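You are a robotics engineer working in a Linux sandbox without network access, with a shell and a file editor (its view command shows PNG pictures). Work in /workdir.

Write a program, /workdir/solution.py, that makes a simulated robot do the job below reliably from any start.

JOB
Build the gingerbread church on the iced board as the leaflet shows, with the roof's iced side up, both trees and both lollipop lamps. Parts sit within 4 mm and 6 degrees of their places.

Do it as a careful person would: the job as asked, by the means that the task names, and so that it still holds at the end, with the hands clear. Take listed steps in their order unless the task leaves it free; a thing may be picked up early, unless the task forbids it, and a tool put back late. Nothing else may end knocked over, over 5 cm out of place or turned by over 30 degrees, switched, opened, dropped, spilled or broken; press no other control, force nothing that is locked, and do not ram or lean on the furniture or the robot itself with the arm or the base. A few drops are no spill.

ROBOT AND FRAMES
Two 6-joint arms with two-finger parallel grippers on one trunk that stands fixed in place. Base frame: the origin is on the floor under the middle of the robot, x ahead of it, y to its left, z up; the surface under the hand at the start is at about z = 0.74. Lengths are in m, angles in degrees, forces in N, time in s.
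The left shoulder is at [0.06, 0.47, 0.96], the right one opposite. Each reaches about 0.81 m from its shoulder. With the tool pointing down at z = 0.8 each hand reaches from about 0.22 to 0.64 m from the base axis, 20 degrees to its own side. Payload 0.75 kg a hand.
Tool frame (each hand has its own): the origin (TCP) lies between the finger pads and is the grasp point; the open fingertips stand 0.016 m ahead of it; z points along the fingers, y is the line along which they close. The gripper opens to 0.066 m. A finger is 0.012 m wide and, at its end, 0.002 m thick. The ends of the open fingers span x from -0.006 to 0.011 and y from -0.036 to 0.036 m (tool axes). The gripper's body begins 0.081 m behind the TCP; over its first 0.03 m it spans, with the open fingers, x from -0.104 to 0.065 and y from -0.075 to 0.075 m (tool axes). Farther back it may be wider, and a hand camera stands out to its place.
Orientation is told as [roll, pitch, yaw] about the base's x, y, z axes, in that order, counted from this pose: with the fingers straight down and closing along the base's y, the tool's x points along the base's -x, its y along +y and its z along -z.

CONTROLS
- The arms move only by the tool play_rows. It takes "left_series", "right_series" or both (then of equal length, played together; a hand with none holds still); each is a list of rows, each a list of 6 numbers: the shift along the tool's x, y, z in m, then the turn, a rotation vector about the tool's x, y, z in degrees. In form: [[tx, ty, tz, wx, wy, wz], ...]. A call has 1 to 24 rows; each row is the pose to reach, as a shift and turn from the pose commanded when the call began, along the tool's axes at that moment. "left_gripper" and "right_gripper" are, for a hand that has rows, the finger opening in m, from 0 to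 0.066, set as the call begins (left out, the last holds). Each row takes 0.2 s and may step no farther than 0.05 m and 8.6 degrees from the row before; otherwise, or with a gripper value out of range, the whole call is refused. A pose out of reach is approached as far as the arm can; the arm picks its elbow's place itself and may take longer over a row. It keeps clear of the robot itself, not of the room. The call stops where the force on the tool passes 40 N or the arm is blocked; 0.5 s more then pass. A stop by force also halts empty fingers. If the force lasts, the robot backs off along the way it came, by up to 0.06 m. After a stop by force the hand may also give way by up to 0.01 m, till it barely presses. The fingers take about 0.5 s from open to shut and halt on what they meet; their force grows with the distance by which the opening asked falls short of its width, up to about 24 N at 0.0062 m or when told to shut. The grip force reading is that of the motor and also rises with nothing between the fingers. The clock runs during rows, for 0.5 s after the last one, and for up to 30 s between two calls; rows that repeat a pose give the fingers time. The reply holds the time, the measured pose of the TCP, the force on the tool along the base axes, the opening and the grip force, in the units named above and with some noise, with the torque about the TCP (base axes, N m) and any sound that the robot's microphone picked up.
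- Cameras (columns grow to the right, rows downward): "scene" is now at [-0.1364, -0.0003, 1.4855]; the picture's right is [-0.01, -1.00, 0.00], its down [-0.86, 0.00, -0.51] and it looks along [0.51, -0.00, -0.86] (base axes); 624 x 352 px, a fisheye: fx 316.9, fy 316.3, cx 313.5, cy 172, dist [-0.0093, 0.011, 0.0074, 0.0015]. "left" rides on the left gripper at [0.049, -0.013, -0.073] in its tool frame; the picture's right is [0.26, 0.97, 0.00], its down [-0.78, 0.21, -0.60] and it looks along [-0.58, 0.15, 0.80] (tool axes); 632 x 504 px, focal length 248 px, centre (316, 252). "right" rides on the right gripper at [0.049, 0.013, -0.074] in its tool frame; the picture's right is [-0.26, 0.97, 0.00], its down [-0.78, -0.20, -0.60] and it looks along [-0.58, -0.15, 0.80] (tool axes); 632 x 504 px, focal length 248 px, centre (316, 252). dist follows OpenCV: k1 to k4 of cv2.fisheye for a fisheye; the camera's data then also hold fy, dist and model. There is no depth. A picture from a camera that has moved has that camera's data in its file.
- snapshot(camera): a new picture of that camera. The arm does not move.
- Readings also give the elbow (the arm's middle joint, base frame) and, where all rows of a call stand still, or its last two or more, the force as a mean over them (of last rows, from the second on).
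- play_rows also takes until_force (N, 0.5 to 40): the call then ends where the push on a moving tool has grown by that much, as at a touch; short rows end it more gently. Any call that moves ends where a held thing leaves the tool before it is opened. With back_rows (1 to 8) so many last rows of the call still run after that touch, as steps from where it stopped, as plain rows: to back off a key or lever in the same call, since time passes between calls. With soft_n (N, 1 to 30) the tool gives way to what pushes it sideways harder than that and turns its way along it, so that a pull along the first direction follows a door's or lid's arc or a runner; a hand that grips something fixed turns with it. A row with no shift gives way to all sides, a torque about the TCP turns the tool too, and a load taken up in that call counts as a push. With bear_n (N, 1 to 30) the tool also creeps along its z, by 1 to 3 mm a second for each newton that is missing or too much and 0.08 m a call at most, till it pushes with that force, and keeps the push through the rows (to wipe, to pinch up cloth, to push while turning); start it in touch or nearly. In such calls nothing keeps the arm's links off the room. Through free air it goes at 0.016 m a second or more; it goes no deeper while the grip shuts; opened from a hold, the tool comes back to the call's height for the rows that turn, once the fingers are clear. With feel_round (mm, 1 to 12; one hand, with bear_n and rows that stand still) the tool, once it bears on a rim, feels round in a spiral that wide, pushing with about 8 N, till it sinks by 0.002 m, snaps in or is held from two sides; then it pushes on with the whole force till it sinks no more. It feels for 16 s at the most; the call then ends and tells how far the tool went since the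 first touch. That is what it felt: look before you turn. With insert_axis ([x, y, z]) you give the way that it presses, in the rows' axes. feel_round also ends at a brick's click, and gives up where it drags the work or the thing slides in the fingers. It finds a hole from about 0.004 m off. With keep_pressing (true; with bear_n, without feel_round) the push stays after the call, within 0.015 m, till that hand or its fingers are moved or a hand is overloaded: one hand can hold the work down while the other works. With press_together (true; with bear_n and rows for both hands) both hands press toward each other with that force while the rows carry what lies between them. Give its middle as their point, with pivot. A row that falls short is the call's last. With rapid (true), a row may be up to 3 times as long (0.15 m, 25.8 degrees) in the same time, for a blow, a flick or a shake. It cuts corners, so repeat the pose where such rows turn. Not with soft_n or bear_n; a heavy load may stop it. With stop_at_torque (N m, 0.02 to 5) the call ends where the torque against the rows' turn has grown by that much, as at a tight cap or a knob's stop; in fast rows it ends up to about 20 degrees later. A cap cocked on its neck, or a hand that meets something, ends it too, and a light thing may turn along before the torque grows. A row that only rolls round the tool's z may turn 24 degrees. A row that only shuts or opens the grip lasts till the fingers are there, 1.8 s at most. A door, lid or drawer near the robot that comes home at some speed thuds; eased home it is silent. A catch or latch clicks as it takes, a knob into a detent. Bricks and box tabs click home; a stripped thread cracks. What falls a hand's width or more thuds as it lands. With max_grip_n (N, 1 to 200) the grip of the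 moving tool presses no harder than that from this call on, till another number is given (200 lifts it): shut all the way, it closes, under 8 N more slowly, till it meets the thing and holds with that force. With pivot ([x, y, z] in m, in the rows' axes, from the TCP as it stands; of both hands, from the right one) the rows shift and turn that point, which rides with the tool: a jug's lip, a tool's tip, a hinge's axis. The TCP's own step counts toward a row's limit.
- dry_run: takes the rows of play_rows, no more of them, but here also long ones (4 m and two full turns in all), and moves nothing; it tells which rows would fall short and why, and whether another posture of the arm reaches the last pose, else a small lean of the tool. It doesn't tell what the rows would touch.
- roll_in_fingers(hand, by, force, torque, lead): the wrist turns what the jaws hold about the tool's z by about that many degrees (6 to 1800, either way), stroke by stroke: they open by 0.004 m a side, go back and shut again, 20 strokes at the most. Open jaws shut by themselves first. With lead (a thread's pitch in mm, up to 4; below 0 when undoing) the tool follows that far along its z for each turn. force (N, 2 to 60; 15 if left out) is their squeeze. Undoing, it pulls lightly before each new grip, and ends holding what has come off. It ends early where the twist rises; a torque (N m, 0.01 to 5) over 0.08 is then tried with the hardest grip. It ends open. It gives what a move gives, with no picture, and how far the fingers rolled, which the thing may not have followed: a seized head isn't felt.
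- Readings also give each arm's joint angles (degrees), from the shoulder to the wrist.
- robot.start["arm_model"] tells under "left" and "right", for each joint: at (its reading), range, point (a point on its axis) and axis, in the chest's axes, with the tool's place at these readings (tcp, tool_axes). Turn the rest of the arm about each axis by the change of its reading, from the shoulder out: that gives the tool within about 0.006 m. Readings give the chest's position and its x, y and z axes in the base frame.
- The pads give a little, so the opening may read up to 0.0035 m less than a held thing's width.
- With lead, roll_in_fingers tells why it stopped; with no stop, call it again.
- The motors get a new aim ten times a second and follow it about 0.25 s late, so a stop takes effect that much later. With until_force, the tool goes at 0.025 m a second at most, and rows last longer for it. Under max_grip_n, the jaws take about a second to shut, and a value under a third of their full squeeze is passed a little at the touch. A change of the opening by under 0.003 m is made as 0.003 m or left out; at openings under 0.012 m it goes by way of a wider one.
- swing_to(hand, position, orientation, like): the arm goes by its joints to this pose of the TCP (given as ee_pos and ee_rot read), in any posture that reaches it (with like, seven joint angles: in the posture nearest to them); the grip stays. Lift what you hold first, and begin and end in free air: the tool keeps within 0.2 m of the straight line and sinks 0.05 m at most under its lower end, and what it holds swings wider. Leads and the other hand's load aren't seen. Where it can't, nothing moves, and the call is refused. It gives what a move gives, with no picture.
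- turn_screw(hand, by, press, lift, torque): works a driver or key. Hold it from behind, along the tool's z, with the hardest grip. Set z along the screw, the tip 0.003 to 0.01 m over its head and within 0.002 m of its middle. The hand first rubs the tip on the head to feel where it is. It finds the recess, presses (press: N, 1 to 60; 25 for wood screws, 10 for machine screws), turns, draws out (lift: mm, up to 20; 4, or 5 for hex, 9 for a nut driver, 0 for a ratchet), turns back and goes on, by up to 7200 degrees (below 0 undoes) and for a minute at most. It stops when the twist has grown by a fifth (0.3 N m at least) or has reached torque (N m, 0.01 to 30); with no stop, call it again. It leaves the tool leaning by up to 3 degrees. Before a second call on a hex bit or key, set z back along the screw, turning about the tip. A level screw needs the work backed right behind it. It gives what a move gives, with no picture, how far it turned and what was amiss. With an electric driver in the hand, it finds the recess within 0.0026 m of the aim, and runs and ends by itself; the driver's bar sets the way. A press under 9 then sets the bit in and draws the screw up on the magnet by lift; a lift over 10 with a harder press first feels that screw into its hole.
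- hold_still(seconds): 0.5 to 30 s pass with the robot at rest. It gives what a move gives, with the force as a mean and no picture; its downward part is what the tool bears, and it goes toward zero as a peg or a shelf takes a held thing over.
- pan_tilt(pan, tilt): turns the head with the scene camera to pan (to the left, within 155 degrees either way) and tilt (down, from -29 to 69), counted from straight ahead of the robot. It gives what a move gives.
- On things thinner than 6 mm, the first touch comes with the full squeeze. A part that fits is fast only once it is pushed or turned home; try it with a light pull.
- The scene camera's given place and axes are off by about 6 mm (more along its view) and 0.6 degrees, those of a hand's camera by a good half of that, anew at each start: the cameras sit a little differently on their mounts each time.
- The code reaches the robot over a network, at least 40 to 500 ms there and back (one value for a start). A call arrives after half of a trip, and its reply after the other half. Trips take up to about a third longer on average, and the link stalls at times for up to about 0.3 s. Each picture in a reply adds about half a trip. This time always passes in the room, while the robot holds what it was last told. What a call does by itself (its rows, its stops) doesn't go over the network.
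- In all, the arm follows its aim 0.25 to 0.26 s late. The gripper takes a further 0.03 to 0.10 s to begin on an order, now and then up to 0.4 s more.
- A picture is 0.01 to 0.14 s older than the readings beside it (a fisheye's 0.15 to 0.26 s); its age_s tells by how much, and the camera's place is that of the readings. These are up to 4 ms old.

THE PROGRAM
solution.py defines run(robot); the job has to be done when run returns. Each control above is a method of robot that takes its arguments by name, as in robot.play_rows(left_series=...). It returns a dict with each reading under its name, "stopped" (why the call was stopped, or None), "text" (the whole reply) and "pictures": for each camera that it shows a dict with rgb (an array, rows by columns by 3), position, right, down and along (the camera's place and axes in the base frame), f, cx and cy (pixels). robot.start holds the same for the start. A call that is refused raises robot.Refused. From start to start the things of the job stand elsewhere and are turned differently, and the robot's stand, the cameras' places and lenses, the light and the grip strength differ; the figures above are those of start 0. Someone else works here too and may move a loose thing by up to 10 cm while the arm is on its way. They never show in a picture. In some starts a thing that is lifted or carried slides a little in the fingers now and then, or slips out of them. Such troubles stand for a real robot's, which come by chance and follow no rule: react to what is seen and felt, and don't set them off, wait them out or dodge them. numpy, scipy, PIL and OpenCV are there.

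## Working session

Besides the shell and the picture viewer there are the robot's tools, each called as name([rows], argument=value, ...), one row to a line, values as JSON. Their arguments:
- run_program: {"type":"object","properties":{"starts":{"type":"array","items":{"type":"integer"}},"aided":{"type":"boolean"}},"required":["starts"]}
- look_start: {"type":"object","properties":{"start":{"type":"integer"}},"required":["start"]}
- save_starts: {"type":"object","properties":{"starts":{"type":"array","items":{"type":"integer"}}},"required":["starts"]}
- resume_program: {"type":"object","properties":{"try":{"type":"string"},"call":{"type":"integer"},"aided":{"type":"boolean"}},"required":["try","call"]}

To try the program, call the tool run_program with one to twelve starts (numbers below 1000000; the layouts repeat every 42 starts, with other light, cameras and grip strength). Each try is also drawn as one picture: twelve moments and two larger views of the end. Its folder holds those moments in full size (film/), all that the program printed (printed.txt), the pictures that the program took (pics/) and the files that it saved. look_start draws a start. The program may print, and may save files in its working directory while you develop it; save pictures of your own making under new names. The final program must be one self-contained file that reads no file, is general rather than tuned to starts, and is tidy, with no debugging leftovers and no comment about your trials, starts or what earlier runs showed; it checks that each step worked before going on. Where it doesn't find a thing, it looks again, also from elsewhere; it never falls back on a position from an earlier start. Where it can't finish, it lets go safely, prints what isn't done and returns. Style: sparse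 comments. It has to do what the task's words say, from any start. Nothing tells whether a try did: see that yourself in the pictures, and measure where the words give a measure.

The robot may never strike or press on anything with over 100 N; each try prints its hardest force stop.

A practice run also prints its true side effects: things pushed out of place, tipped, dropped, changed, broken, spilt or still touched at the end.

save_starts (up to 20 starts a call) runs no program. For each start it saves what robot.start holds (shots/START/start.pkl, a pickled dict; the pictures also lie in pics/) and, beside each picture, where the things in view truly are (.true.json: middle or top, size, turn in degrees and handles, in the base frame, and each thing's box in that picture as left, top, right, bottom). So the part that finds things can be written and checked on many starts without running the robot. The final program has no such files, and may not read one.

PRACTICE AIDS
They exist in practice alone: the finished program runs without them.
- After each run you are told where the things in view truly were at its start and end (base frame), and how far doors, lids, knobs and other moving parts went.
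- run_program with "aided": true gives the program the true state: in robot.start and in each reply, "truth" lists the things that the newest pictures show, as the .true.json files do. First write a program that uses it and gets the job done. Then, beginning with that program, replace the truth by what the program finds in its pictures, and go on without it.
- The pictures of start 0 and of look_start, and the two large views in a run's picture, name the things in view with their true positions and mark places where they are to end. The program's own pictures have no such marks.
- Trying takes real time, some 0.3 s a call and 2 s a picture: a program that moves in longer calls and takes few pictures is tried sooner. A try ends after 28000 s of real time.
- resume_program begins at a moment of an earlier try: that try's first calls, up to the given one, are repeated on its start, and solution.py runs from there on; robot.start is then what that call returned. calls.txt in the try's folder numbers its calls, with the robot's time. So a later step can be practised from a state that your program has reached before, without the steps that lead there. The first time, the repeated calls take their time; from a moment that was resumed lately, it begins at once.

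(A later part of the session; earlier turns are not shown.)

run_program(starts=[52,56,60,70,80,81,45,47], aided=true)

```text
start 52: the program ran to its end; ended at 1835 s after 677 calls; force stops 0; side effects: none; picture: runs/060_start52/film.png
truly, at the start (base frame, m): iced cake board middle [0.474, 0.139, 0.751], turned -90.0 degrees; gingerbread gable middle [0.51, 0.53, 0.804], turned 0.0 degrees; nave wall middle [0.51, 0.396, 0.781], turned 0.0 degrees; roof panel middle [0.34, 0.53, 0.785], turned 0.0 degrees; tower wall middle [0.522, -0.067, 0.81], turned 0.0 degrees; tower wall middle [0.522, -0.201, 0.81], turned 0.0 degrees; cookie tree half middle [0.407, -0.067, 0.779], turned 0.0 degrees; cookie tree half middle [0.407, -0.201, 0.785], turned 0.0 degrees; lollipop middle [0.323, 0.317, 0.757], turned -32.0 degrees; gingerbread gable middle [0.51, 0.464, 0.804], turned 0.0 degrees; nave wall middle [0.51, 0.33, 0.781], turned 0.0 degrees; roof panel middle [0.34, 0.464, 0.785], turned 0.0 degrees; tower wall middle [0.522, -0.133, 0.81], turned 0.0 degrees; tower wall middle [0.522, -0.267, 0.81], turned 0.0 degrees; cookie tree half middle [0.407, -0.133, 0.779], turned 0.0 degrees; cookie tree half middle [0.407, -0.267, 0.785], turned 0.0 degrees
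truly, at the end (base frame, m): iced cake board middle [0.359, 0.138, 0.751], turned -90.0 degrees; gingerbread gable middle [0.51, 0.53, 0.804], turned 0.0 degrees; nave wall middle [0.51, 0.396, 0.781], turned 0.0 degrees; roof panel middle [0.34, 0.53, 0.785], turned 0.0 degrees; tower wall middle [0.522, -0.067, 0.81], turned 0.0 degrees; tower wall middle [0.522, -0.201, 0.81], turned 0.0 degrees; cookie tree half middle [0.407, -0.067, 0.779], turned 0.0 degrees; cookie tree half middle [0.407, -0.201, 0.785], turned 0.0 degrees; lollipop middle [0.323, 0.317, 0.757], turned -32.0 degrees; gingerbread gable middle [0.51, 0.464, 0.804], turned 0.0 degrees; nave wall middle [0.51, 0.33, 0.781], turned 0.0 degrees; roof panel middle [0.34, 0.464, 0.785], turned 0.0 degrees; tower wall middle [0.522, -0.133, 0.81], turned 0.0 degrees; tower wall middle [0.522, -0.267, 0.81], turned 0.0 degrees; cookie tree half middle [0.407, -0.133, 0.779], turned 0.0 degrees; cookie tree half middle [0.407, -0.267, 0.785], turned 0.0 degrees
calls 677 real 1243 s cpu 224

start 56: the program ran to its end; ended at 1974 s after 713 calls; force stops 0; side effects: none; picture: runs/060_start56/film.png
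truly, at the start (base frame, m): iced cake board middle [0.459, -0.025, 0.751], turned -89.0 degrees; gingerbread gable middle [0.51, 0.38, 0.804], turned 0.0 degrees; nave wall middle [0.51, 0.246, 0.781], turned 0.0 degrees; roof panel middle [0.34, 0.38, 0.785], turned 0.0 degrees; tower wall middle [0.532, -0.215, 0.81], turned 1.0 degrees; tower wall middle [0.534, -0.349, 0.81], turned 1.0 degrees; cookie tree half middle [0.417, -0.216, 0.779], turned 1.0 degrees; cookie tree half middle [0.419, -0.35, 0.785], turned 1.0 degrees; lollipop middle [0.361, 0.123, 0.749], turned 100.0 degrees; gingerbread gable middle [0.51, 0.314, 0.804], turned 0.0 degrees; nave wall middle [0.51, 0.18, 0.781], turned 0.0 degrees; roof panel middle [0.34, 0.314, 0.785], turned 0.0 degrees; tower wall middle [0.533, -0.281, 0.81], turned 1.0 degrees; tower wall middle [0.534, -0.415, 0.81], turned 1.0 degrees; cookie tree half middle [0.418, -0.282, 0.779], turned 1.0 degrees; cookie tree half middle [0.419, -0.416, 0.785], turned 1.0 degrees
truly, at the end (base frame, m): iced cake board middle [0.364, -0.022, 0.751], turned -88.0 degrees; gingerbread gable middle [0.51, 0.38, 0.804], turned 0.0 degrees; nave wall middle [0.51, 0.246, 0.781], turned 0.0 degrees; roof panel middle [0.34, 0.38, 0.785], turned 0.0 degrees; tower wall middle [0.532, -0.215, 0.81], turned 1.0 degrees; tower wall middle [0.534, -0.349, 0.81], turned 1.0 degrees; cookie tree half middle [0.417, -0.216, 0.779], turned 1.0 degrees; cookie tree half middle [0.419, -0.35, 0.785], turned 1.0 degrees; gingerbread gable middle [0.51, 0.314, 0.804], turned 0.0 degrees; roof panel middle [0.34, 0.314, 0.785], turned 0.0 degrees; tower wall middle [0.533, -0.281, 0.81], turned 1.0 degrees; tower wall middle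 [0.534, -0.415, 0.81], turned 1.0 degrees; cookie tree half middle [0.418, -0.282, 0.779], turned 1.0 degrees; cookie tree half middle [0.419, -0.416, 0.785], turned 1.0 degrees; lollipop middle [0.297, 0.031, 0.784], turned -3.0 degrees; peppermint stick middle [0.34, 0.245, 0.762], turned 0.0 degrees
calls 713 real 1305 s cpu 237

start 60: the program ran to its end; ended at 1573 s after 652 calls; force stops 0; side effects: none; picture: runs/060_start60/film.png
truly, at the start (base frame, m): iced cake board middle [0.386, 0.13, 0.751], turned -177.0 degrees; gingerbread gable middle [0.46, 0.53, 0.804], turned 0.0 degrees; nave wall middle [0.46, 0.396, 0.781], turned 0.0 degrees; roof panel middle [0.29, 0.53, 0.785], turned 0.0 degrees; tower wall middle [0.492, -0.072, 0.81], turned 2.0 degrees; tower wall middle [0.496, -0.205, 0.81], turned 2.0 degrees; cookie tree half middle [0.377, -0.075, 0.779], turned 2.0 degrees; cookie tree half middle [0.381, -0.209, 0.785], turned 2.0 degrees; gingerbread gable middle [0.46, 0.464, 0.804], turned 0.0 degrees; nave wall middle [0.46, 0.33, 0.781], turned 0.0 degrees; roof panel middle [0.29, 0.464, 0.785], turned 0.0 degrees; tower wall middle [0.494, -0.138, 0.81], turned 2.0 degrees; tower wall middle [0.498, -0.271, 0.81], turned 2.0 degrees; cookie tree half middle [0.379, -0.141, 0.779], turned 2.0 degrees; cookie tree half middle [0.383, -0.275, 0.785], turned 2.0 degrees; lollipop middle [0.347, 0.311, 0.751], turned 7.0 degrees
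truly, at the end (base frame, m): iced cake board middle [0.353, 0.129, 0.751], turned -176.0 degrees; gingerbread gable middle [0.46, 0.53, 0.804], turned 0.0 degrees; nave wall middle [0.46, 0.396, 0.781], turned 0.0 degrees; roof panel middle [0.29, 0.53, 0.785], turned 0.0 degrees; tower wall middle [0.492, -0.072, 0.81], turned 2.0 degrees; tower wall middle [0.496, -0.205, 0.81], turned 2.0 degrees; cookie tree half middle [0.377, -0.075, 0.779], turned 2.0 degrees; cookie tree half middle [0.381, -0.209, 0.785], turned 2.0 degrees; gingerbread gable middle [0.46, 0.464, 0.804], turned 0.0 degrees; nave wall middle [0.46, 0.33, 0.781], turned 0.0 degrees; roof panel middle [0.29, 0.464, 0.785], turned 0.0 degrees; tower wall middle [0.494, -0.138, 0.81], turned 2.0 degrees; tower wall middle [0.498, -0.271, 0.81], turned 2.0 degrees; cookie tree half middle [0.379, -0.141, 0.779], turned 2.0 degrees; cookie tree half middle [0.383, -0.275, 0.785], turned 2.0 degrees; lollipop middle [0.397, 0.197, 0.784], turned 62.0 degrees
calls 652 real 1183 s cpu 218

start 70: the program ran to its end; ended at 1773 s after 688 calls; force stops 0; side effects: none; picture: runs/060_start70/film.png
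truly, at the start (base frame, m): iced cake board middle [0.489, 0.032, 0.751], turned -88.0 degrees; gingerbread gable middle [0.51, 0.43, 0.804], turned 0.0 degrees; nave wall middle [0.51, 0.296, 0.781], turned 0.0 degrees; roof panel middle [0.34, 0.43, 0.785], turned 0.0 degrees; tower wall middle [0.534, -0.166, 0.81], turned 2.0 degrees; tower wall middle [0.54, -0.299, 0.81], turned 2.0 degrees; cookie tree half middle [0.419, -0.17, 0.779], turned 2.0 degrees; cookie tree half middle [0.425, -0.304, 0.785], turned 2.0 degrees; lollipop middle [0.298, 0.191, 0.751], turned 145.0 degrees; gingerbread gable middle [0.51, 0.364, 0.804], turned 0.0 degrees; nave wall middle [0.51, 0.23, 0.781], turned 0.0 degrees; roof panel middle [0.34, 0.364, 0.785], turned 0.0 degrees; tower wall middle [0.537, -0.232, 0.81], turned 2.0 degrees; tower wall middle [0.543, -0.365, 0.81], turned 2.0 degrees; cookie tree half middle [0.422, -0.236, 0.779], turned 2.0 degrees; cookie tree half middle [0.428, -0.37, 0.785], turned 2.0 degrees
truly, at the end (base frame, m): iced cake board middle [0.365, 0.035, 0.751], turned -87.0 degrees; gingerbread gable middle [0.51, 0.43, 0.804], turned 0.0 degrees; nave wall middle [0.51, 0.296, 0.781], turned 0.0 degrees; roof panel middle [0.34, 0.43, 0.785], turned 0.0 degrees; tower wall middle [0.534, -0.166, 0.81], turned 2.0 degrees; tower wall middle [0.54, -0.299, 0.81], turned 2.0 degrees; cookie tree half middle [0.419, -0.17, 0.779], turned 2.0 degrees; cookie tree half middle [0.425, -0.304, 0.785], turned 2.0 degrees; lollipop middle [0.325, 0.529, 0.746], turned -128.0 degrees; gingerbread gable middle [0.51, 0.364, 0.804], turned 0.0 degrees; roof panel middle [0.34, 0.364, 0.785], turned 0.0 degrees; tower wall middle [0.537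, -0.232, 0.81], turned 2.0 degrees; tower wall middle [0.543, -0.365, 0.81], turned 2.0 degrees; cookie tree half middle [0.422, -0.236, 0.779], turned 2.0 degrees; cookie tree half middle [0.428, -0.37, 0.785], turned 2.0 degrees; lollipop middle [0.292, 0.083, 0.784], turned -72.0 degrees
calls 688 real 1234 s cpu 216

start 80: the program ran to its end; ended at 1716 s after 680 calls; force stops 0; side effects: none; picture: runs/060_start80/film.png
truly, at the start (base frame, m): iced cake board middle [0.505, 0.13, 0.751], turned -90.0 degrees; gingerbread gable middle [0.56, 0.53, 0.804], turned 0.0 degrees; nave wall middle [0.56, 0.396, 0.781], turned 0.0 degrees; roof panel middle [0.39, 0.53, 0.785], turned 0.0 degrees; tower wall middle [0.585, -0.061, 0.81], turned 6.0 degrees; tower wall middle [0.598, -0.194, 0.81], turned 6.0 degrees; cookie tree half middle [0.471, -0.072, 0.779], turned 6.0 degrees; cookie tree half middle [0.484, -0.205, 0.785], turned 6.0 degrees; lollipop middle [0.379, 0.307, 0.757], turned 89.0 degrees; gingerbread gable middle [0.56, 0.464, 0.804], turned 0.0 degrees; nave wall middle [0.56, 0.33, 0.781], turned 0.0 degrees; roof panel middle [0.39, 0.464, 0.785], turned 0.0 degrees; tower wall middle [0.592, -0.126, 0.81], turned 6.0 degrees; tower wall middle [0.605, -0.26, 0.81], turned 6.0 degrees; cookie tree half middle [0.477, -0.138, 0.779], turned 6.0 degrees; cookie tree half middle [0.49, -0.271, 0.785], turned 6.0 degrees
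truly, at the end (base frame, m): iced cake board middle [0.397, 0.132, 0.751], turned -90.0 degrees; gingerbread gable middle [0.561, 0.531, 0.804], turned 0.0 degrees; nave wall middle [0.56, 0.397, 0.781], turned 0.0 degrees; roof panel middle [0.391, 0.532, 0.785], turned 0.0 degrees; tower wall middle [0.585, -0.061, 0.81], turned 6.0 degrees; tower wall middle [0.598, -0.194, 0.81], turned 6.0 degrees; cookie tree half middle [0.471, -0.072, 0.779], turned 6.0 degrees; cookie tree half middle [0.484, -0.205, 0.785], turned 6.0 degrees; lollipop middle [0.329, 0.183, 0.784], turned 118.0 degrees; gingerbread gable middle [0.56, 0.465, 0.804], turned 0.0 degrees; nave wall middle [0.56, 0.331, 0.781], turned 0.0 degrees; roof panel middle [0.39, 0.466, 0.785], turned 0.0 degrees; tower wall middle [0.592, -0.126, 0.81], turned 6.0 degrees; tower wall middle [0.605, -0.26, 0.81], turned 6.0 degrees; cookie tree half middle [0.477, -0.138, 0.779], turned 6.0 degrees; cookie tree half middle [0.49, -0.271, 0.785], turned 6.0 degrees
calls 680 real 1204 s cpu 215

start 81: the program ran to its end; ended at 1543 s after 642 calls; force stops 0; side effects: none; picture: runs/060_start81/film.png
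truly, at the start (base frame, m): iced cake board middle [0.474, 0.181, 0.751], turned -89.0 degrees; gingerbread gable middle [0.51, 0.58, 0.804], turned 0.0 degrees; nave wall middle [0.51, 0.446, 0.781], turned 0.0 degrees; roof panel middle [0.34, 0.58, 0.785], turned 0.0 degrees; tower wall middle [0.535, -0.014, 0.81], turned -1.0 degrees; tower wall middle [0.531, -0.147, 0.81], turned -1.0 degrees; cookie tree half middle [0.42, -0.011, 0.779], turned -1.0 degrees; cookie tree half middle [0.416, -0.145, 0.785], turned -1.0 degrees; gingerbread gable middle [0.51, 0.514, 0.804], turned 0.0 degrees; nave wall middle [0.51, 0.38, 0.781], turned 0.0 degrees; roof panel middle [0.34, 0.514, 0.785], turned 0.0 degrees; tower wall middle [0.533, -0.08, 0.81], turned -1.0 degrees; tower wall middle [0.53, -0.213, 0.81], turned -1.0 degrees; cookie tree half middle [0.418, -0.077, 0.779], turned -1.0 degrees; cookie tree half middle [0.415, -0.211, 0.785], turned -1.0 degrees; lollipop middle [0.321, 0.38, 0.757], turned -34.0 degrees
truly, at the end (base frame, m): iced cake board middle [0.349, 0.182, 0.751], turned -88.0 degrees; gingerbread gable middle [0.51, 0.58, 0.804], turned 0.0 degrees; nave wall middle [0.51, 0.446, 0.781], turned 0.0 degrees; roof panel middle [0.34, 0.58, 0.785], turned 0.0 degrees; tower wall middle [0.535, -0.014, 0.81], turned -1.0 degrees; tower wall middle [0.531, -0.147, 0.81], turned -1.0 degrees; cookie tree half middle [0.416, -0.145, 0.785], turned -1.0 degrees; gingerbread gable middle [0.51, 0.514, 0.804], turned 0.0 degrees; nave wall middle [0.51, 0.38, 0.781], turned 0.0 degrees; roof panel middle [0.34, 0.514, 0.785], turned 0.0 degrees; tower wall middle [0.533, -0.08, 0.81], turned -1.0 degrees; tower wall middle [0.53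, -0.213, 0.81], turned -1.0 degrees; cookie tree half middle [0.418, -0.077, 0.779], turned -1.0 degrees; cookie tree half middle [0.415, -0.211, 0.785], turned -1.0 degrees; lollipop middle [0.279, 0.231, 0.784], turned -47.0 degrees; peppermint stick middle [0.34, 0.445, 0.762], turned 0.0 degrees
calls 642 real 1173 s cpu 212

start 45: the program ran to its end; ended at 1557 s after 571 calls; force stops 0; side effects: church lamp is still touched; picture: runs/060_start45/film.png
truly, at the start (base frame, m): iced cake board middle [0.405, 0.03, 0.751], turned -90.0 degrees; gingerbread gable middle [0.46, 0.43, 0.804], turned 0.0 degrees; nave wall middle [0.46, 0.296, 0.781], turned 0.0 degrees; roof panel middle [0.29, 0.43, 0.785], turned 0.0 degrees; tower wall middle [0.506, -0.162, 0.81], turned 5.0 degrees; tower wall middle [0.517, -0.296, 0.81], turned 5.0 degrees; cookie tree half middle [0.391, -0.172, 0.779], turned 5.0 degrees; cookie tree half middle [0.402, -0.306, 0.785], turned 5.0 degrees; lollipop middle [0.267, 0.218, 0.757], turned -19.0 degrees; gingerbread gable middle [0.46, 0.364, 0.804], turned 0.0 degrees; nave wall middle [0.46, 0.23, 0.781], turned 0.0 degrees; roof panel middle [0.29, 0.364, 0.785], turned 0.0 degrees; tower wall middle [0.511, -0.228, 0.81], turned 5.0 degrees; tower wall middle [0.523, -0.362, 0.81], turned 5.0 degrees; cookie tree half middle [0.397, -0.238, 0.779], turned 5.0 degrees; cookie tree half middle [0.408, -0.371, 0.785], turned 5.0 degrees
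truly, at the end (base frame, m): iced cake board middle [0.361, 0.032, 0.751], turned -91.0 degrees; gingerbread gable middle [0.46, 0.43, 0.804], turned 0.0 degrees; nave wall middle [0.46, 0.296, 0.781], turned 0.0 degrees; roof panel middle [0.29, 0.43, 0.785], turned 0.0 degrees; tower wall middle [0.506, -0.162, 0.81], turned 5.0 degrees; tower wall middle [0.517, -0.296, 0.81], turned 5.0 degrees; cookie tree half middle [0.391, -0.172, 0.779], turned 5.0 degrees; cookie tree half middle [0.402, -0.306, 0.785], turned 5.0 degrees; lollipop middle [0.267, 0.218, 0.757], turned -19.0 degrees; gingerbread gable middle [0.46, 0.364, 0.804], turned 0.0 degrees; nave wall middle [0.46, 0.23, 0.781], turned 0.0 degrees; roof panel middle [0.29, 0.364, 0.785], turned 0.0 degrees; tower wall middle [0.511, -0.228, 0.81], turned 5.0 degrees; tower wall middle [0.523, -0.362, 0.81], turned 5.0 degrees; cookie tree half middle [0.397, -0.238, 0.779], turned 5.0 degrees; cookie tree half middle [0.408, -0.371, 0.785], turned 5.0 degrees
calls 571 real 1163 s cpu 205

start 47: the program ran to its end; ended at 1632 s after 664 calls; force stops 0; side effects: none; picture: runs/060_start47/film.png
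truly, at the start (base frame, m): iced cake board middle [0.36, 0.137, 0.751], turned 93.0 degrees; gingerbread gable middle [0.46, 0.53, 0.804], turned 0.0 degrees; nave wall middle [0.46, 0.396, 0.781], turned 0.0 degrees; roof panel middle [0.29, 0.53, 0.785], turned 0.0 degrees; tower wall middle [0.484, -0.073, 0.81], turned -3.0 degrees; tower wall middle [0.478, -0.207, 0.81], turned -3.0 degrees; cookie tree half middle [0.369, -0.068, 0.779], turned -3.0 degrees; cookie tree half middle [0.363, -0.202, 0.785], turned -3.0 degrees; lollipop middle [0.25, 0.33, 0.782], turned -90.0 degrees; gingerbread gable middle [0.46, 0.464, 0.804], turned 0.0 degrees; nave wall middle [0.46, 0.33, 0.781], turned 0.0 degrees; roof panel middle [0.29, 0.464, 0.785], turned 0.0 degrees; tower wall middle [0.481, -0.139, 0.81], turned -3.0 degrees; tower wall middle [0.474, -0.273, 0.81], turned -3.0 degrees; cookie tree half middle [0.366, -0.134, 0.779], turned -3.0 degrees; cookie tree half middle [0.36, -0.268, 0.785], turned -3.0 degrees
truly, at the end (base frame, m): iced cake board middle [0.36, 0.137, 0.751], turned 93.0 degrees; gingerbread gable middle [0.46, 0.53, 0.804], turned 0.0 degrees; nave wall middle [0.46, 0.396, 0.781], turned 0.0 degrees; roof panel middle [0.29, 0.53, 0.785], turned 0.0 degrees; tower wall middle [0.484, -0.073, 0.81], turned -3.0 degrees; tower wall middle [0.478, -0.207, 0.81], turned -3.0 degrees; cookie tree half middle [0.369, -0.068, 0.779], turned -3.0 degrees; cookie tree half middle [0.363, -0.202, 0.785], turned -3.0 degrees; lollipop middle [0.25, 0.331, 0.782], turned -90.0 degrees; gingerbread gable middle [0.46, 0.464, 0.804], turned 0.0 degrees; nave wall middle [0.46, 0.33, 0.781], turned 0.0 degrees; roof panel middle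 [0.29, 0.464, 0.785], turned 0.0 degrees; tower wall middle [0.481, -0.139, 0.81], turned -3.0 degrees; tower wall middle [0.474, -0.273, 0.81], turned -3.0 degrees; cookie tree half middle [0.366, -0.134, 0.779], turned -3.0 degrees; cookie tree half middle [0.36, -0.268, 0.785], turned -3.0 degrees
calls 664 real 1204 s cpu 234
```

```bash
cd /workdir && grep RESULT runs/060_start*/log.txt | cut -c1-200
```

```text
runs/060_start45/log.txt:  97   252  261 RESULT 0 7 59 0.1 -0.1 1.9 0.1 0.1 1.9 -5.5 -
runs/060_start45/log.txt: 132   354  333 RESULT 0 7 19 -0.4 0.6 1.9 0.0 -0.1 -2.8 2.2 -
runs/060_start45/log.txt: 161   432  389 RESULT 2 5 2 0.1 -0.1 0.5 -0.1 -0.0 0.5 -0.5 -
runs/060_start45/log.txt: 193   524  456 RESULT 3 6 1 0.5 0.9 0.8 0.1 -0.1 -0.1 -0.3 -
runs/060_start45/log.txt: 225   618  520 RESULT 5 6 1 -0.3 0.1 3.4 0.2 -0.1 6.4 -6.2 -
runs/060_start45/log.txt: 251   686  570 RESULT 5 5 17 0.1 -0.0 3.1 -0.4 -0.2 0.4 -1.1 -
runs/060_start45/log.txt: 280   760  624 RESULT 6 5 19 1.5 1.7 0.4 -0.4 -0.3 1.3 1.8 -
runs/060_start45/log.txt: 308   832  675 RESULT 6 2 15 0.2 0.9 -0.8 -0.3 0.0 6.8 6.3 -
runs/060_start45/log.txt: 341   928  742 RESULT 1 5 17 -0.2 -0.1 2.6 -0.0 0.1 -0.2 -0.1 -
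runs/060_start45/log.txt: 373  1016  797 RESULT 4 7 2 0.8 -0.0 0.7 0.1 0.1 0.1 0.2 -
runs/060_start45/log.txt: 403  1091  850 RESULT 6 5 15 0.1 0.7 -0.6 -0.1 -0.3 -0.5 -0.0 -
runs/060_start45/log.txt: 432  1169  905 RESULT 1 6 15 -0.3 -0.1 0.5 0.1 0.1 -0.1 -0.2 -
runs/060_start45/log.txt: 460  1236  951 RESULT 1 5 16 -0.5 -0.3 1.0 0.1 0.0 -8.2 -5.6 -
runs/060_start45/log.txt: 485  1304  998 RESULT 2 2 2 0.0 -0.2 0.1 0.0 -0.2 8.6 1.8 -
runs/060_start45/log.txt: 521  1411 1065 RESULT 3 6 15 0.1 -0.9 -0.1 -0.1 0.1 8.6 -2.8 -
runs/060_start45/log.txt: 555  1505 1128 RESULT 6 6 4 0.3 1.1 -0.5 -0.1 -0.3 -8.2 -2.1 -
runs/060_start47/log.txt:  83   202  227 RESULT 5 8 56 0.4 0.4 2.1 -0.1 0.0 7.4 -4.0 -
runs/060_start47/log.txt: 113   275  281 RESULT 1 5 3 0.1 -0.7 0.9 -0.1 0.2 -3.2 2.5 -
runs/060_start47/log.txt: 144   350  333 RESULT 0 5 1 -1.4 -0.5 2.0 0.1 0.1 2.6 -2.8 5
runs/060_start47/log.txt: 176   423  388 RESULT 1 7 1 0.3 -0.4 1.3 -0.1 -0.1 0.4 -1.2 -
runs/060_start47/log.txt: 208   508  450 RESULT 2 6 1 0.5 -0.5 0.7 -0.2 0.2 -7.2 4.7 -
runs/060_start47/log.txt: 238   584  501 RESULT 2 5 14 0.2 0.6 -0.6 0.1 -0.0 -0.0 -0.5 0
runs/060_start47/log.txt: 271   669  556 RESULT 2 6 15 0.2 0.1 0.1 0.0 0.1 -0.7 0.9 -
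runs/060_start47/log.txt: 299   744  609 RESULT 4 8 13 0.1 0.5 1.4 -0.1 0.0 -0.1 0.8 -
runs/060_start47/log.txt: 329   814  660 RESULT 4 4 16 -0.6 -0.1 0.9 0.0 0.2 -0.1 0.3 -
runs/060_start47/log.txt: 360   888  709 RESULT 4 7 15 -0.1 0.1 0.1 -0.0 0.1 8.1 -1.7 10
runs/060_start47/log.txt: 392   966  758 RESULT 5 8 2 1.0 -0.3 3.1 0.0 0.1 -8.4 4.1 -
runs/060_start47/log.txt: 422  1037  805 RESULT 7 5 18 -0.1 0.4 0.7 -0.0 -0.2 -7.4 5.5 -
runs/060_start47/log.txt: 455  1120  863 RESULT 0 8 14 1.3 -1.1 1.2 -0.3 0.4 0.5 -2.5 -
runs/060_start47/log.txt: 483  1186  906 RESULT 7 4 16 0.2 0.6 1.0 0.2 0.0 1.3 4.4 -
runs/060_start47/log.txt: 513  1254  952 RESULT 2 6 32 -0.0 -0.5 -0.1 0.1 -0.0 -7.5 3.3 -
runs/060_start47/log.txt: 543  1332 1004 RESULT 2 6 15 0.3 -0.4 -0.1 -0.1 -0.0 2.7 1.8 4
runs/060_start47/log.txt: 572  1402 1061 RESULT 3 4 1 0.6 0.4 0.1 -0.1 -0.3 7.5 -4.3 -
runs/060_start47/log.txt: 603  1480 1112 RESULT 4 8 17 -0.0 -0.7 0.8 0.2 0.0 8.4 3.4 -
runs/060_start47/log.txt: 634  1559 1164 RESULT 6 6 31 0.5 1.0 -0.5 -0.3 -0.1 -8.3 0.1 -
runs/060_start47/log.txt: 664  1632 1204 RESULT 6 6 1 -0.8 -0.8 -1.1 0.3 0.1 -8.2 -3.3 -
runs/060_start52/log.txt: 111   290  266 RESULT 5 4 72 0.4 -0.1 3.2 -0.2 -0.2 -0.1 -0.4 -
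runs/060_start52/log.txt: 142   372  320 RESULT 6 5 16 -1.1 -0.0 -0.9 0.0 -0.1 -0.3 0.0 -
runs/060_start52/log.txt: 172   454  375 RESULT 7 7 1 0.1 -0.4 1.0 0.0 0.2 -9.6 1.6 -
runs/060_start52/log.txt: 203   537  430 RESULT 0 7 2 0.8 0.5 1.7 -0.0 -0.1 0.3 -0.3 -
runs/060_start52/log.txt: 231   609  482 RESULT 2 6 1 -0.4 0.4 -0.3 0.2 -0.1 -9.3 -0.9 -
runs/060_start52/log.txt: 265   704  540 RESULT 3 7 1 0.6 0.3 -0.1 -0.1 0.1 -0.2 0.5 -
runs/060_start52/log.txt: 291   776  588 RESULT 4 2 15 -0.4 -0.4 0.7 0.1 0.1 6.4 -6.3 -
runs/060_start52/log.txt: 319   853  640 RESULT 4 4 1 -0.2 0.0 0.9 0.2 0.1 8.9 2.1 -
runs/060_start52/log.txt: 351   941  698 RESULT 5 6 0 -0.5 -0.6 3.0 0.1 0.0 -0.3 -0.2 -
runs/060_start52/log.txt: 379  1010  739 RESULT 6 4 31 -0.3 -0.4 -0.1 0.1 0.2 -8.2 -4.3 -
runs/060_start52/log.txt: 412  1102  794 RESULT 6 6 1 -1.0 0.1 -0.9 0.2 0.1 0.1 -0.1 -
runs/060_start52/log.txt: 443  1188  851 RESULT 7 6 1 -0.2 -0.3 1.1 0.0 0.1 0.2 -0.1 -
runs/060_start52/log.txt: 473  1266  903 RESULT 0 4 14 -0.1 -0.6 1.1 -0.2 -0.0 9.5 -0.5 -
runs/060_start52/log.txt: 500  1334  947 RESULT 0 4 17 -0.9 0.7 1.7 0.0 -0.1 8.8 0.8 -
runs/060_start52/log.txt: 531  1418  998 RESULT 0 4 3 1.3 -1.5 2.3 -0.1 0.5 6.7 -6.9 -
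runs/060_start52/log.txt: 560  1503 1053 RESULT 1 5 15 0.5 0.1 1.3 -0.0 -0.1 1.5 -1.3 -
runs/060_start52/log.txt: 591  1599 1120 RESULT 2 6 1 -0.3 0.1 -0.4 -0.0 -0.1 9.7 -0.6 -
runs/060_start52/log.txt: 620  1674 1162 RESULT 3 4 1 -0.1 0.8 0.6 -0.1 -0.3 1.0 -0.1 -
runs/060_start52/log.txt: 647  1753 1201 RESULT 5 2 16 -0.3 -0.0 2.4 0.1 -0.1 -9.8 2.0 -
runs/060_start52/log.txt: 677  1835 1243 RESULT 6 2 1 0.2 -0.4 -0.5 -0.0 0.2 -10.3 1.2 -
runs/060_start56/log.txt: 135   371  311 RESULT 0 4 73 0.3 0.1 1.4 -0.2 0.0 -2.8 1.3 -
runs/060_start56/log.txt: 171   470  375 RESULT 3 8 2 1.2 -0.6 0.2 -0.2 0.3 6.6 6.1 -
runs/060_start56/log.txt: 204   569  438 RESULT 0 6 1 -0.5 -0.6 0.1 -0.0 0.1 -0.1 0.4 -
runs/060_start56/log.txt: 233   650  492 RESULT 4 5 2 -0.1 0.1 1.2 0.0 0.0 6.8 4.6 -
runs/060_start56/log.txt: 261   726  545 RESULT 2 4 16 0.2 -0.5 -0.1 0.1 0.2 -6.1 -6.1 -
runs/060_start56/log.txt: 293   808  600 RESULT 2 5 32 0.1 0.3 -0.4 0.0 0.0 5.9 6.7 -
runs/060_start56/log.txt: 323   896  660 RESULT 5 4 1 0.1 0.4 2.7 -0.0 -0.1 -0.8 0.1 -
runs/060_start56/log.txt: 355   986  719 RESULT 6 8 17 0.9 -0.3 -0.1 -0.2 0.0 0.9 0.7 -
runs/060_start56/log.txt: 380  1052  758 RESULT 7 2 1 0.0 -0.0 0.1 -0.1 0.1 -9.0 4.0 -
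runs/060_start56/log.txt: 413  1145  815 RESULT 0 6 1 0.0 0.5 1.9 0.0 -0.1 -7.9 3.3 -
runs/060_start56/log.txt: 445  1237  883 RESULT 0 6 1 -0.6 -0.4 1.3 0.1 0.1 0.3 1.0 -
runs/060_start56/log.txt: 471  1305  925 RESULT 1 2 31 0.5 -0.2 1.2 -0.1 0.0 7.2 3.9 -
runs/060_start56/log.txt: 504  1391  979 RESULT 1 6 4 0.4 0.2 2.2 -0.2 -0.2 -8.2 -0.3 -
runs/060_start56/log.txt: 533  1475 1033 RESULT 2 4 31 0.1 -0.1 -0.3 -0.4 0.0 -8.0 4.5 -
runs/060_start56/log.txt: 560  1552 1087 RESULT 5 4 30 0.2 -0.4 3.1 -0.2 0.0 -0.0 0.4 -
runs/060_start56/log.txt: 590  1633 1134 RESULT 6 8 1 0.3 0.0 0.0 0.0 -0.0 -8.4 1.5 -
runs/060_start56/log.txt: 619  1712 1174 RESULT 5 5 16 0.4 0.4 2.9 0.0 -0.2 0.8 0.8 -
runs/060_start56/log.txt: 652  1811 1223 RESULT 5 7 2 -0.5 0.4 3.3 0.1 -0.2 -7.3 -5.5 -
runs/060_start56/log.txt: 682  1893 1265 RESULT 5 5 32 -0.3 -0.6 3.3 0.3 0.1 0.2 0.3 -
runs/060_start56/log.txt: 713  1973 1305 RESULT 6 6 33 -0.3 0.6 -0.8 0.1 -0.3 -8.1 -1.4 -
runs/060_start60/log.txt:  98   238  249 RESULT 5 6 61 0.3 -0.3 3.2 0.2 0.1 1.5 3.4 4
runs/060_start60/log.txt: 127   310  297 RESULT 2 4 2 -0.0 -0.2 -0.0 -0.5 0.1 -0.0 0.2 0
runs/060_start60/log.txt: 156   381  347 RESULT 1 4 1 0.2 0.5 1.9 -0.2 -0.1 -8.9 -1.7 9
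runs/060_start60/log.txt: 184   447  400 RESULT 1 4 0 0.2 -0.5 1.9 -0.0 -0.0 9.1 0.6 9
runs/060_start60/log.txt: 211   514  447 RESULT 1 2 1 0.2 -0.4 1.7 -0.1 0.2 7.0 5.5 9
runs/060_start60/log.txt: 242   584  499 RESULT 3 6 16 0.6 0.0 -0.3 -0.0 -0.2 -0.1 -0.2 0
runs/060_start60/log.txt: 272   655  547 RESULT 3 4 2 0.2 0.0 -0.6 -0.6 -0.1 1.0 -2.3 3
runs/060_start60/log.txt: 301   722  598 RESULT 5 6 1 0.1 0.0 2.4 -0.1 0.0 9.2 1.5 9
runs/060_start60/log.txt: 328   783  639 RESULT 7 2 17 0.0 -0.3 0.8 -0.0 -0.0 2.4 -1.6 3
runs/060_start60/log.txt: 354   847  682 RESULT 5 2 16 0.1 0.4 3.1 0.2 0.1 -1.2 3.8 5
runs/060_start60/log.txt: 380   909  726 RESULT 7 4 0 0.1 -0.6 1.0 -0.1 0.1 -9.2 -0.2 9
runs/060_start60/log.txt: 411   991  777 RESULT 1 7 12 0.4 0.1 1.4 -0.2 0.1 0.1 -0.2 0
runs/060_start60/log.txt: 442  1071  833 RESULT 2 4 15 0.0 0.2 0.1 0.3 -0.0 4.4 3.4 5
runs/060_start60/log.txt: 474  1148  895 RESULT 3 5 2 -0.3 -0.2 -0.1 0.1 0.1 -1.6 0.2 2
runs/060_start60/log.txt: 501  1203  933 RESULT 5 5 1 -0.0 -0.0 3.6 -0.0 -0.1 -0.2 0.2 0
runs/060_start60/log.txt: 532  1277  985 RESULT 4 5 16 -0.5 -0.2 0.7 -0.0 -0.1 -2.2 -2.4 4
runs/060_start60/log.txt: 562  1352 1039 RESULT 4 6 2 0.5 -0.3 0.8 -0.1 0.1 -8.0 -3.6 10
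runs/060_start60/log.txt: 590  1419 1090 RESULT 5 4 19 0.3 -0.1 2.8 0.2 0.2 0.5 4.9 5
runs/060_start60/log.txt: 622  1502 1140 RESULT 4 6 15 -0.4 0.0 0.6 0.2 -0.1 -1.6 -1.5 2
runs/060_start60/log.txt: 652  1573 1183 RESULT 5 4 1 -0.7 -0.1 3.1 0.1 0.0 -6.8 5.0 9
runs/060_start70/log.txt: 121   307  270 RESULT 4 5 61 -0.6 -0.2 0.7 0.0 -0.1 8.8 -2.0 -
runs/060_start70/log.txt: 151   390  327 RESULT 4 7 17 0.1 -0.1 0.1 -0.0 0.3 9.5 3.7 -
runs/060_start70/log.txt: 182   479  385 RESULT 4 5 1 0.2 0.2 0.7 -0.1 -0.3 5.9 -4.9 -
runs/060_start70/log.txt: 212   558  441 RESULT 4 5 16 -0.2 0.2 0.1 -0.2 0.0 -8.3 -3.4 -
runs/060_start70/log.txt: 240   631  490 RESULT 6 5 0 0.5 0.2 -0.7 -0.0 -0.1 9.8 0.6 -
runs/060_start70/log.txt: 271   713  546 RESULT 7 6 1 -0.1 0.2 1.7 0.1 -0.0 -8.2 -3.2 -
runs/060_start70/log.txt: 300   788  604 RESULT 0 5 2 0.0 0.8 0.9 -0.2 -0.4 7.7 -3.9 -
runs/060_start70/log.txt: 330   870  662 RESULT 1 6 1 0.4 -0.1 1.7 -0.1 0.1 -9.5 -1.4 -
runs/060_start70/log.txt: 358   939  708 RESULT 1 5 1 0.5 0.1 1.2 0.0 -0.0 -8.5 2.5 -
runs/060_start70/log.txt: 387  1011  755 RESULT 3 6 18 -0.8 -0.2 -0.5 0.2 0.1 9.6 0.7 -
runs/060_start70/log.txt: 417  1086  802 RESULT 3 5 2 0.2 0.8 0.4 -0.1 -0.1 -0.9 0.4 -
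runs/060_start70/log.txt: 446  1160  855 RESULT 5 5 1 -0.0 -0.3 2.9 0.1 0.0 8.7 -1.0 -
runs/060_start70/log.txt: 477  1237  904 RESULT 6 6 1 0.3 -0.3 -0.4 0.1 0.2 0.5 -0.1 -
runs/060_start70/log.txt: 507  1311  951 RESULT 6 6 1 -0.4 0.4 -0.2 0.2 -0.2 -0.1 0.6 -
runs/060_start70/log.txt: 537  1386 1002 RESULT 0 6 1 -0.7 0.6 2.4 0.2 -0.1 -0.4 0.4 -
runs/060_start70/log.txt: 567  1465 1055 RESULT 2 8 18 1.3 -1.3 -0.6 0.0 0.4 -9.0 1.4 -
runs/060_start70/log.txt: 597  1548 1109 RESULT 2 5 32 -0.0 -0.1 -0.1 -0.0 -0.0 -8.7 3.6 -
runs/060_start70/log.txt: 624  1609 1148 RESULT 3 4 1 -0.4 0.6 -0.4 0.3 -0.2 0.2 1.3 -
runs/060_start70/log.txt: 654  1684 1188 RESULT 3 4 3 -0.2 0.4 -0.3 -0.1 -0.0 -0.4 0.3 -
runs/060_start70/log.txt: 688  1773 1234 RESULT 5 7 3 0.2 -0.4 4.0 -0.0 0.1 2.2 2.1 -
runs/060_start80/log.txt: 131   332  293 RESULT 1 4 60 0.1 -0.3 1.3 -0.2 0.2 2.7 -0.4 2
runs/060_start80/log.txt: 161   410  346 RESULT 1 5 2 -0.2 0.3 2.3 -0.1 0.0 -0.1 -0.5 0
runs/060_start80/log.txt: 191   488  401 RESULT 1 5 17 0.1 -0.6 1.5 -0.2 -0.0 0.3 -2.5 2
runs/060_start80/log.txt: 218   553  442 RESULT 2 4 15 0.0 -0.4 0.7 0.1 0.0 -7.5 -3.8 9
runs/060_start80/log.txt: 244   614  487 RESULT 1 4 15 -0.1 0.2 2.1 -0.1 0.0 -2.6 0.1 2
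runs/060_start80/log.txt: 273   691  543 RESULT 3 4 2 -0.7 0.4 0.4 -0.0 -0.0 -0.1 -0.1 0
runs/060_start80/log.txt: 302   764  594 RESULT 5 2 1 -0.4 -0.3 3.1 0.1 -0.0 1.8 -0.9 2
runs/060_start80/log.txt: 333   838  644 RESULT 6 7 0 -0.6 0.1 -0.5 0.1 -0.1 8.5 -1.1 9
runs/060_start80/log.txt: 361   907  695 RESULT 0 4 2 -0.2 0.2 1.0 0.1 -0.1 0.4 -0.6 0
runs/060_start80/log.txt: 387   970  734 RESULT 2 4 16 -0.1 0.5 0.2 -0.3 -0.2 9.5 0.4 10
runs/060_start80/log.txt: 417  1048  783 RESULT 4 4 16 0.3 -0.1 1.0 -0.4 0.0 -6.9 5.1 9
runs/060_start80/log.txt: 445  1120  835 RESULT 5 5 2 -0.5 -0.0 3.1 -0.0 -0.0 -9.3 1.6 10
runs/060_start80/log.txt: 474  1190  885 RESULT 7 5 3 0.3 -0.2 1.0 0.1 -0.0 0.3 0.2 0
runs/060_start80/log.txt: 503  1261  933 RESULT 2 5 17 0.4 0.3 0.7 -0.1 -0.2 -6.7 -5.9 10
runs/060_start80/log.txt: 536  1344  983 RESULT 4 4 16 -0.4 0.1 0.5 0.4 0.2 5.7 1.3 9
runs/060_start80/log.txt: 562  1405 1023 RESULT 6 2 17 0.2 0.1 -0.3 -0.1 -0.0 0.8 0.2 0
runs/060_start80/log.txt: 591  1484 1076 RESULT 1 2 16 0.3 -0.3 1.6 -0.4 0.0 7.4 -4.9 10
runs/060_start80/log.txt: 621  1563 1125 RESULT 3 5 2 -0.1 0.0 0.4 -0.1 -0.1 6.8 4.8 9
runs/060_start80/log.txt: 652  1646 1167 RESULT 5 5 17 -0.1 0.1 3.1 0.2 0.1 7.3 -4.7 10
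runs/060_start80/log.txt: 680  1716 1204 RESULT 5 4 17 -0.1 0.4 3.0 0.2 -0.0 -0.1 -0.5 0
runs/060_start81/log.txt: 120   294  301 RESULT 1 8 46 0.8 -0.6 1.6 -0.1 -0.0 3.2 -0.3 3
runs/060_start81/log.txt: 150   367  351 RESULT 4 5 17 0.0 0.3 0.6 0.1 0.0 9.2 2.6 10
runs/060_start81/log.txt: 173   419  390 RESULT 5 2 0 0.1 -0.5 3.1 0.3 0.2 0.2 -0.2 0
runs/060_start81/log.txt: 203   499  444 RESULT 1 6 14 -0.4 -0.3 1.4 0.0 -0.1 5.4 -6.3 9
runs/060_start81/log.txt: 230   562  488 RESULT 3 5 32 0.3 -0.6 0.2 -0.3 0.1 2.1 -3.7 4
runs/060_start81/log.txt: 247   599  515 RESULT 4 2 30 0.1 0.4 1.0 -0.1 -0.1 -0.1 -1.4 0
runs/060_start81/log.txt: 274   662  570 RESULT 5 4 1 0.5 0.2 2.8 -0.1 0.1 -6.9 5.7 10
runs/060_start81/log.txt: 299   718  612 RESULT 5 2 16 0.2 0.1 3.6 0.1 0.0 1.0 0.7 0
runs/060_start81/log.txt: 326   782  654 RESULT 7 4 14 0.3 -0.0 0.9 0.3 -0.1 -0.2 0.0 0
runs/060_start81/log.txt: 356   853  708 RESULT 1 6 1 0.2 -0.5 0.9 -0.2 0.1 8.8 -2.2 10
runs/060_start81/log.txt: 386   929  756 RESULT 1 6 16 -0.5 -0.2 1.8 0.1 0.1 0.2 -0.3 0
runs/060_start81/log.txt: 416   995  797 RESULT 3 5 17 -0.2 -1.5 0.1 0.3 0.3 -1.4 -1.5 3
runs/060_start81/log.txt: 442  1057  834 RESULT 3 5 13 -0.3 -0.1 0.1 0.0 -0.0 8.9 -0.8 10
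runs/060_start81/log.txt: 472  1130  888 RESULT 5 6 15 -0.4 0.3 3.0 0.0 -0.1 0.1 -0.1 0
runs/060_start81/log.txt: 499  1188  930 RESULT 7 4 2 0.1 -0.0 1.4 0.1 -0.1 -0.5 0.3 0
runs/060_start81/log.txt: 526  1249  972 RESULT 7 6 15 0.9 0.1 0.6 -0.2 -0.2 -0.1 -0.0 0
runs/060_start81/log.txt: 554  1319 1022 RESULT 0 4 1 -0.1 0.4 1.8 0.0 -0.2 8.5 -4.5 10
runs/060_start81/log.txt: 584  1395 1080 RESULT 7 7 14 -0.7 -0.5 0.2 0.0 -0.0 -9.6 1.1 10
runs/060_start81/log.txt: 614  1479 1135 RESULT 3 5 14 0.6 -0.3 -0.4 -0.0 -0.0 8.3 0.8 9
runs/060_start81/log.txt: 642  1542 1173 RESULT 4 4 2 0.4 0.3 0.3 -0.2 0.2 0.5 0.5 0
```

```bash
cd /workdir && grep -E "FAILED|PROBLEM|!!|REJECTED|calibrate False" runs/060_start*/log.txt | cut -c1-200 | head -40; cat tmp/lean.py
```

```text
runs/060_start45/log.txt: 569  1544 1158 FAILED in measure_held things do not look as expected around the held lollipop
runs/060_start45/log.txt: 569  1544 1158 PROBLEM things do not look as expected around the held lollipop
STRATS = [(1.5, 1, 3.2), (1.5, 0, 3.2), (0, 0, 3.2), (0, 1, 3.2), (0.7, 0, 3.2), (3, 0, 3.2), (-1, 1, 3.2), (0.7, 0, 9)]
inner_up, inner_leave, COUNT = Builder.stand_up, Builder.leave, [0]


def stand_up(s, goal, hand):
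    COUNT[0] += 1
    s.strat, n = (COUNT[0] + int(abs(s.board.pose[1, 3]) * 1e4)) % len(STRATS), TAP.n
    inner_up(s, goal, hand, STRATS[s.strat][0])
    s.tries = TAP.n - n


inner_let_go = Builder.let_go


def let_go(s, hand, opening):
    if not getattr(s, 'testing', 0):
        return inner_let_go(s, hand, opening)
    if STRATS[s.strat][1]:
        s.follow(hand, [hand.q])
    part = hand.held
    s.at_release = hand.tool.pose
    s.grip(hand, hand.width + STRATS[s.strat][2], 5)
    s.grip(hand, opening, 3)
    hand.held = None
    s.line(hand, hand.tool.pose @ shift(z=-BACK_OFF), 7)


def leave(s, goal, hand):
    part = hand.held
    way = unit(np.cross(hand.tool.pose[:3, 1], [0, 0, 1]))
    foot = (s.board.pose @ goal.target())[:3, 3]
    frame = np.c_[way, np.cross([0, 0, 1], way), [0, 0, 1]]
    local, s.testing = part.local, 1
    pitch = np.arccos(-hand.tool.pose[2, 2]) / DEG
    inner_leave(s, goal, hand)
    s.testing, P = 0, s.at_release @ local
    t = true_error(s, part)
    s.world.loosen(part, spread(3, 1))
    s.confirm(part, 2)
    t = t if 'tilt' in t else true_error(s, part)
    say('RESULT', s.strat, s.tries, '%.0f' % pitch, *((P[:3, 3] - foot) @ frame / MM).round(1), *((P[:3, 2] @ frame)[:2] / DEG).round(1), *((part.pose[:3, 2] @ frame)[:2] / DEG).round(1), t.split('tilt ')[-1].split()[0])


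def inspect(s):
    goal = s.goals[0]
    for k in range(19):
        try:
            if not goal.part or any(h.held for h in s.hands):
                break
            if hand := s.pick_up(goal.part, 15):
                s.measure_over(goal, hand, hand.tool.pose)
                s.stand_up(goal, hand)
                s.leave(goal, hand)
        except Failed as e:
            say('PROBLEM', e)
            s.tidy_up()
    raise SystemExit


Builder.stand_up, Builder.leave, Builder.inspect, Builder.let_go = stand_up, leave, inspect, let_go
Goal.crooked = lambda s: False
```

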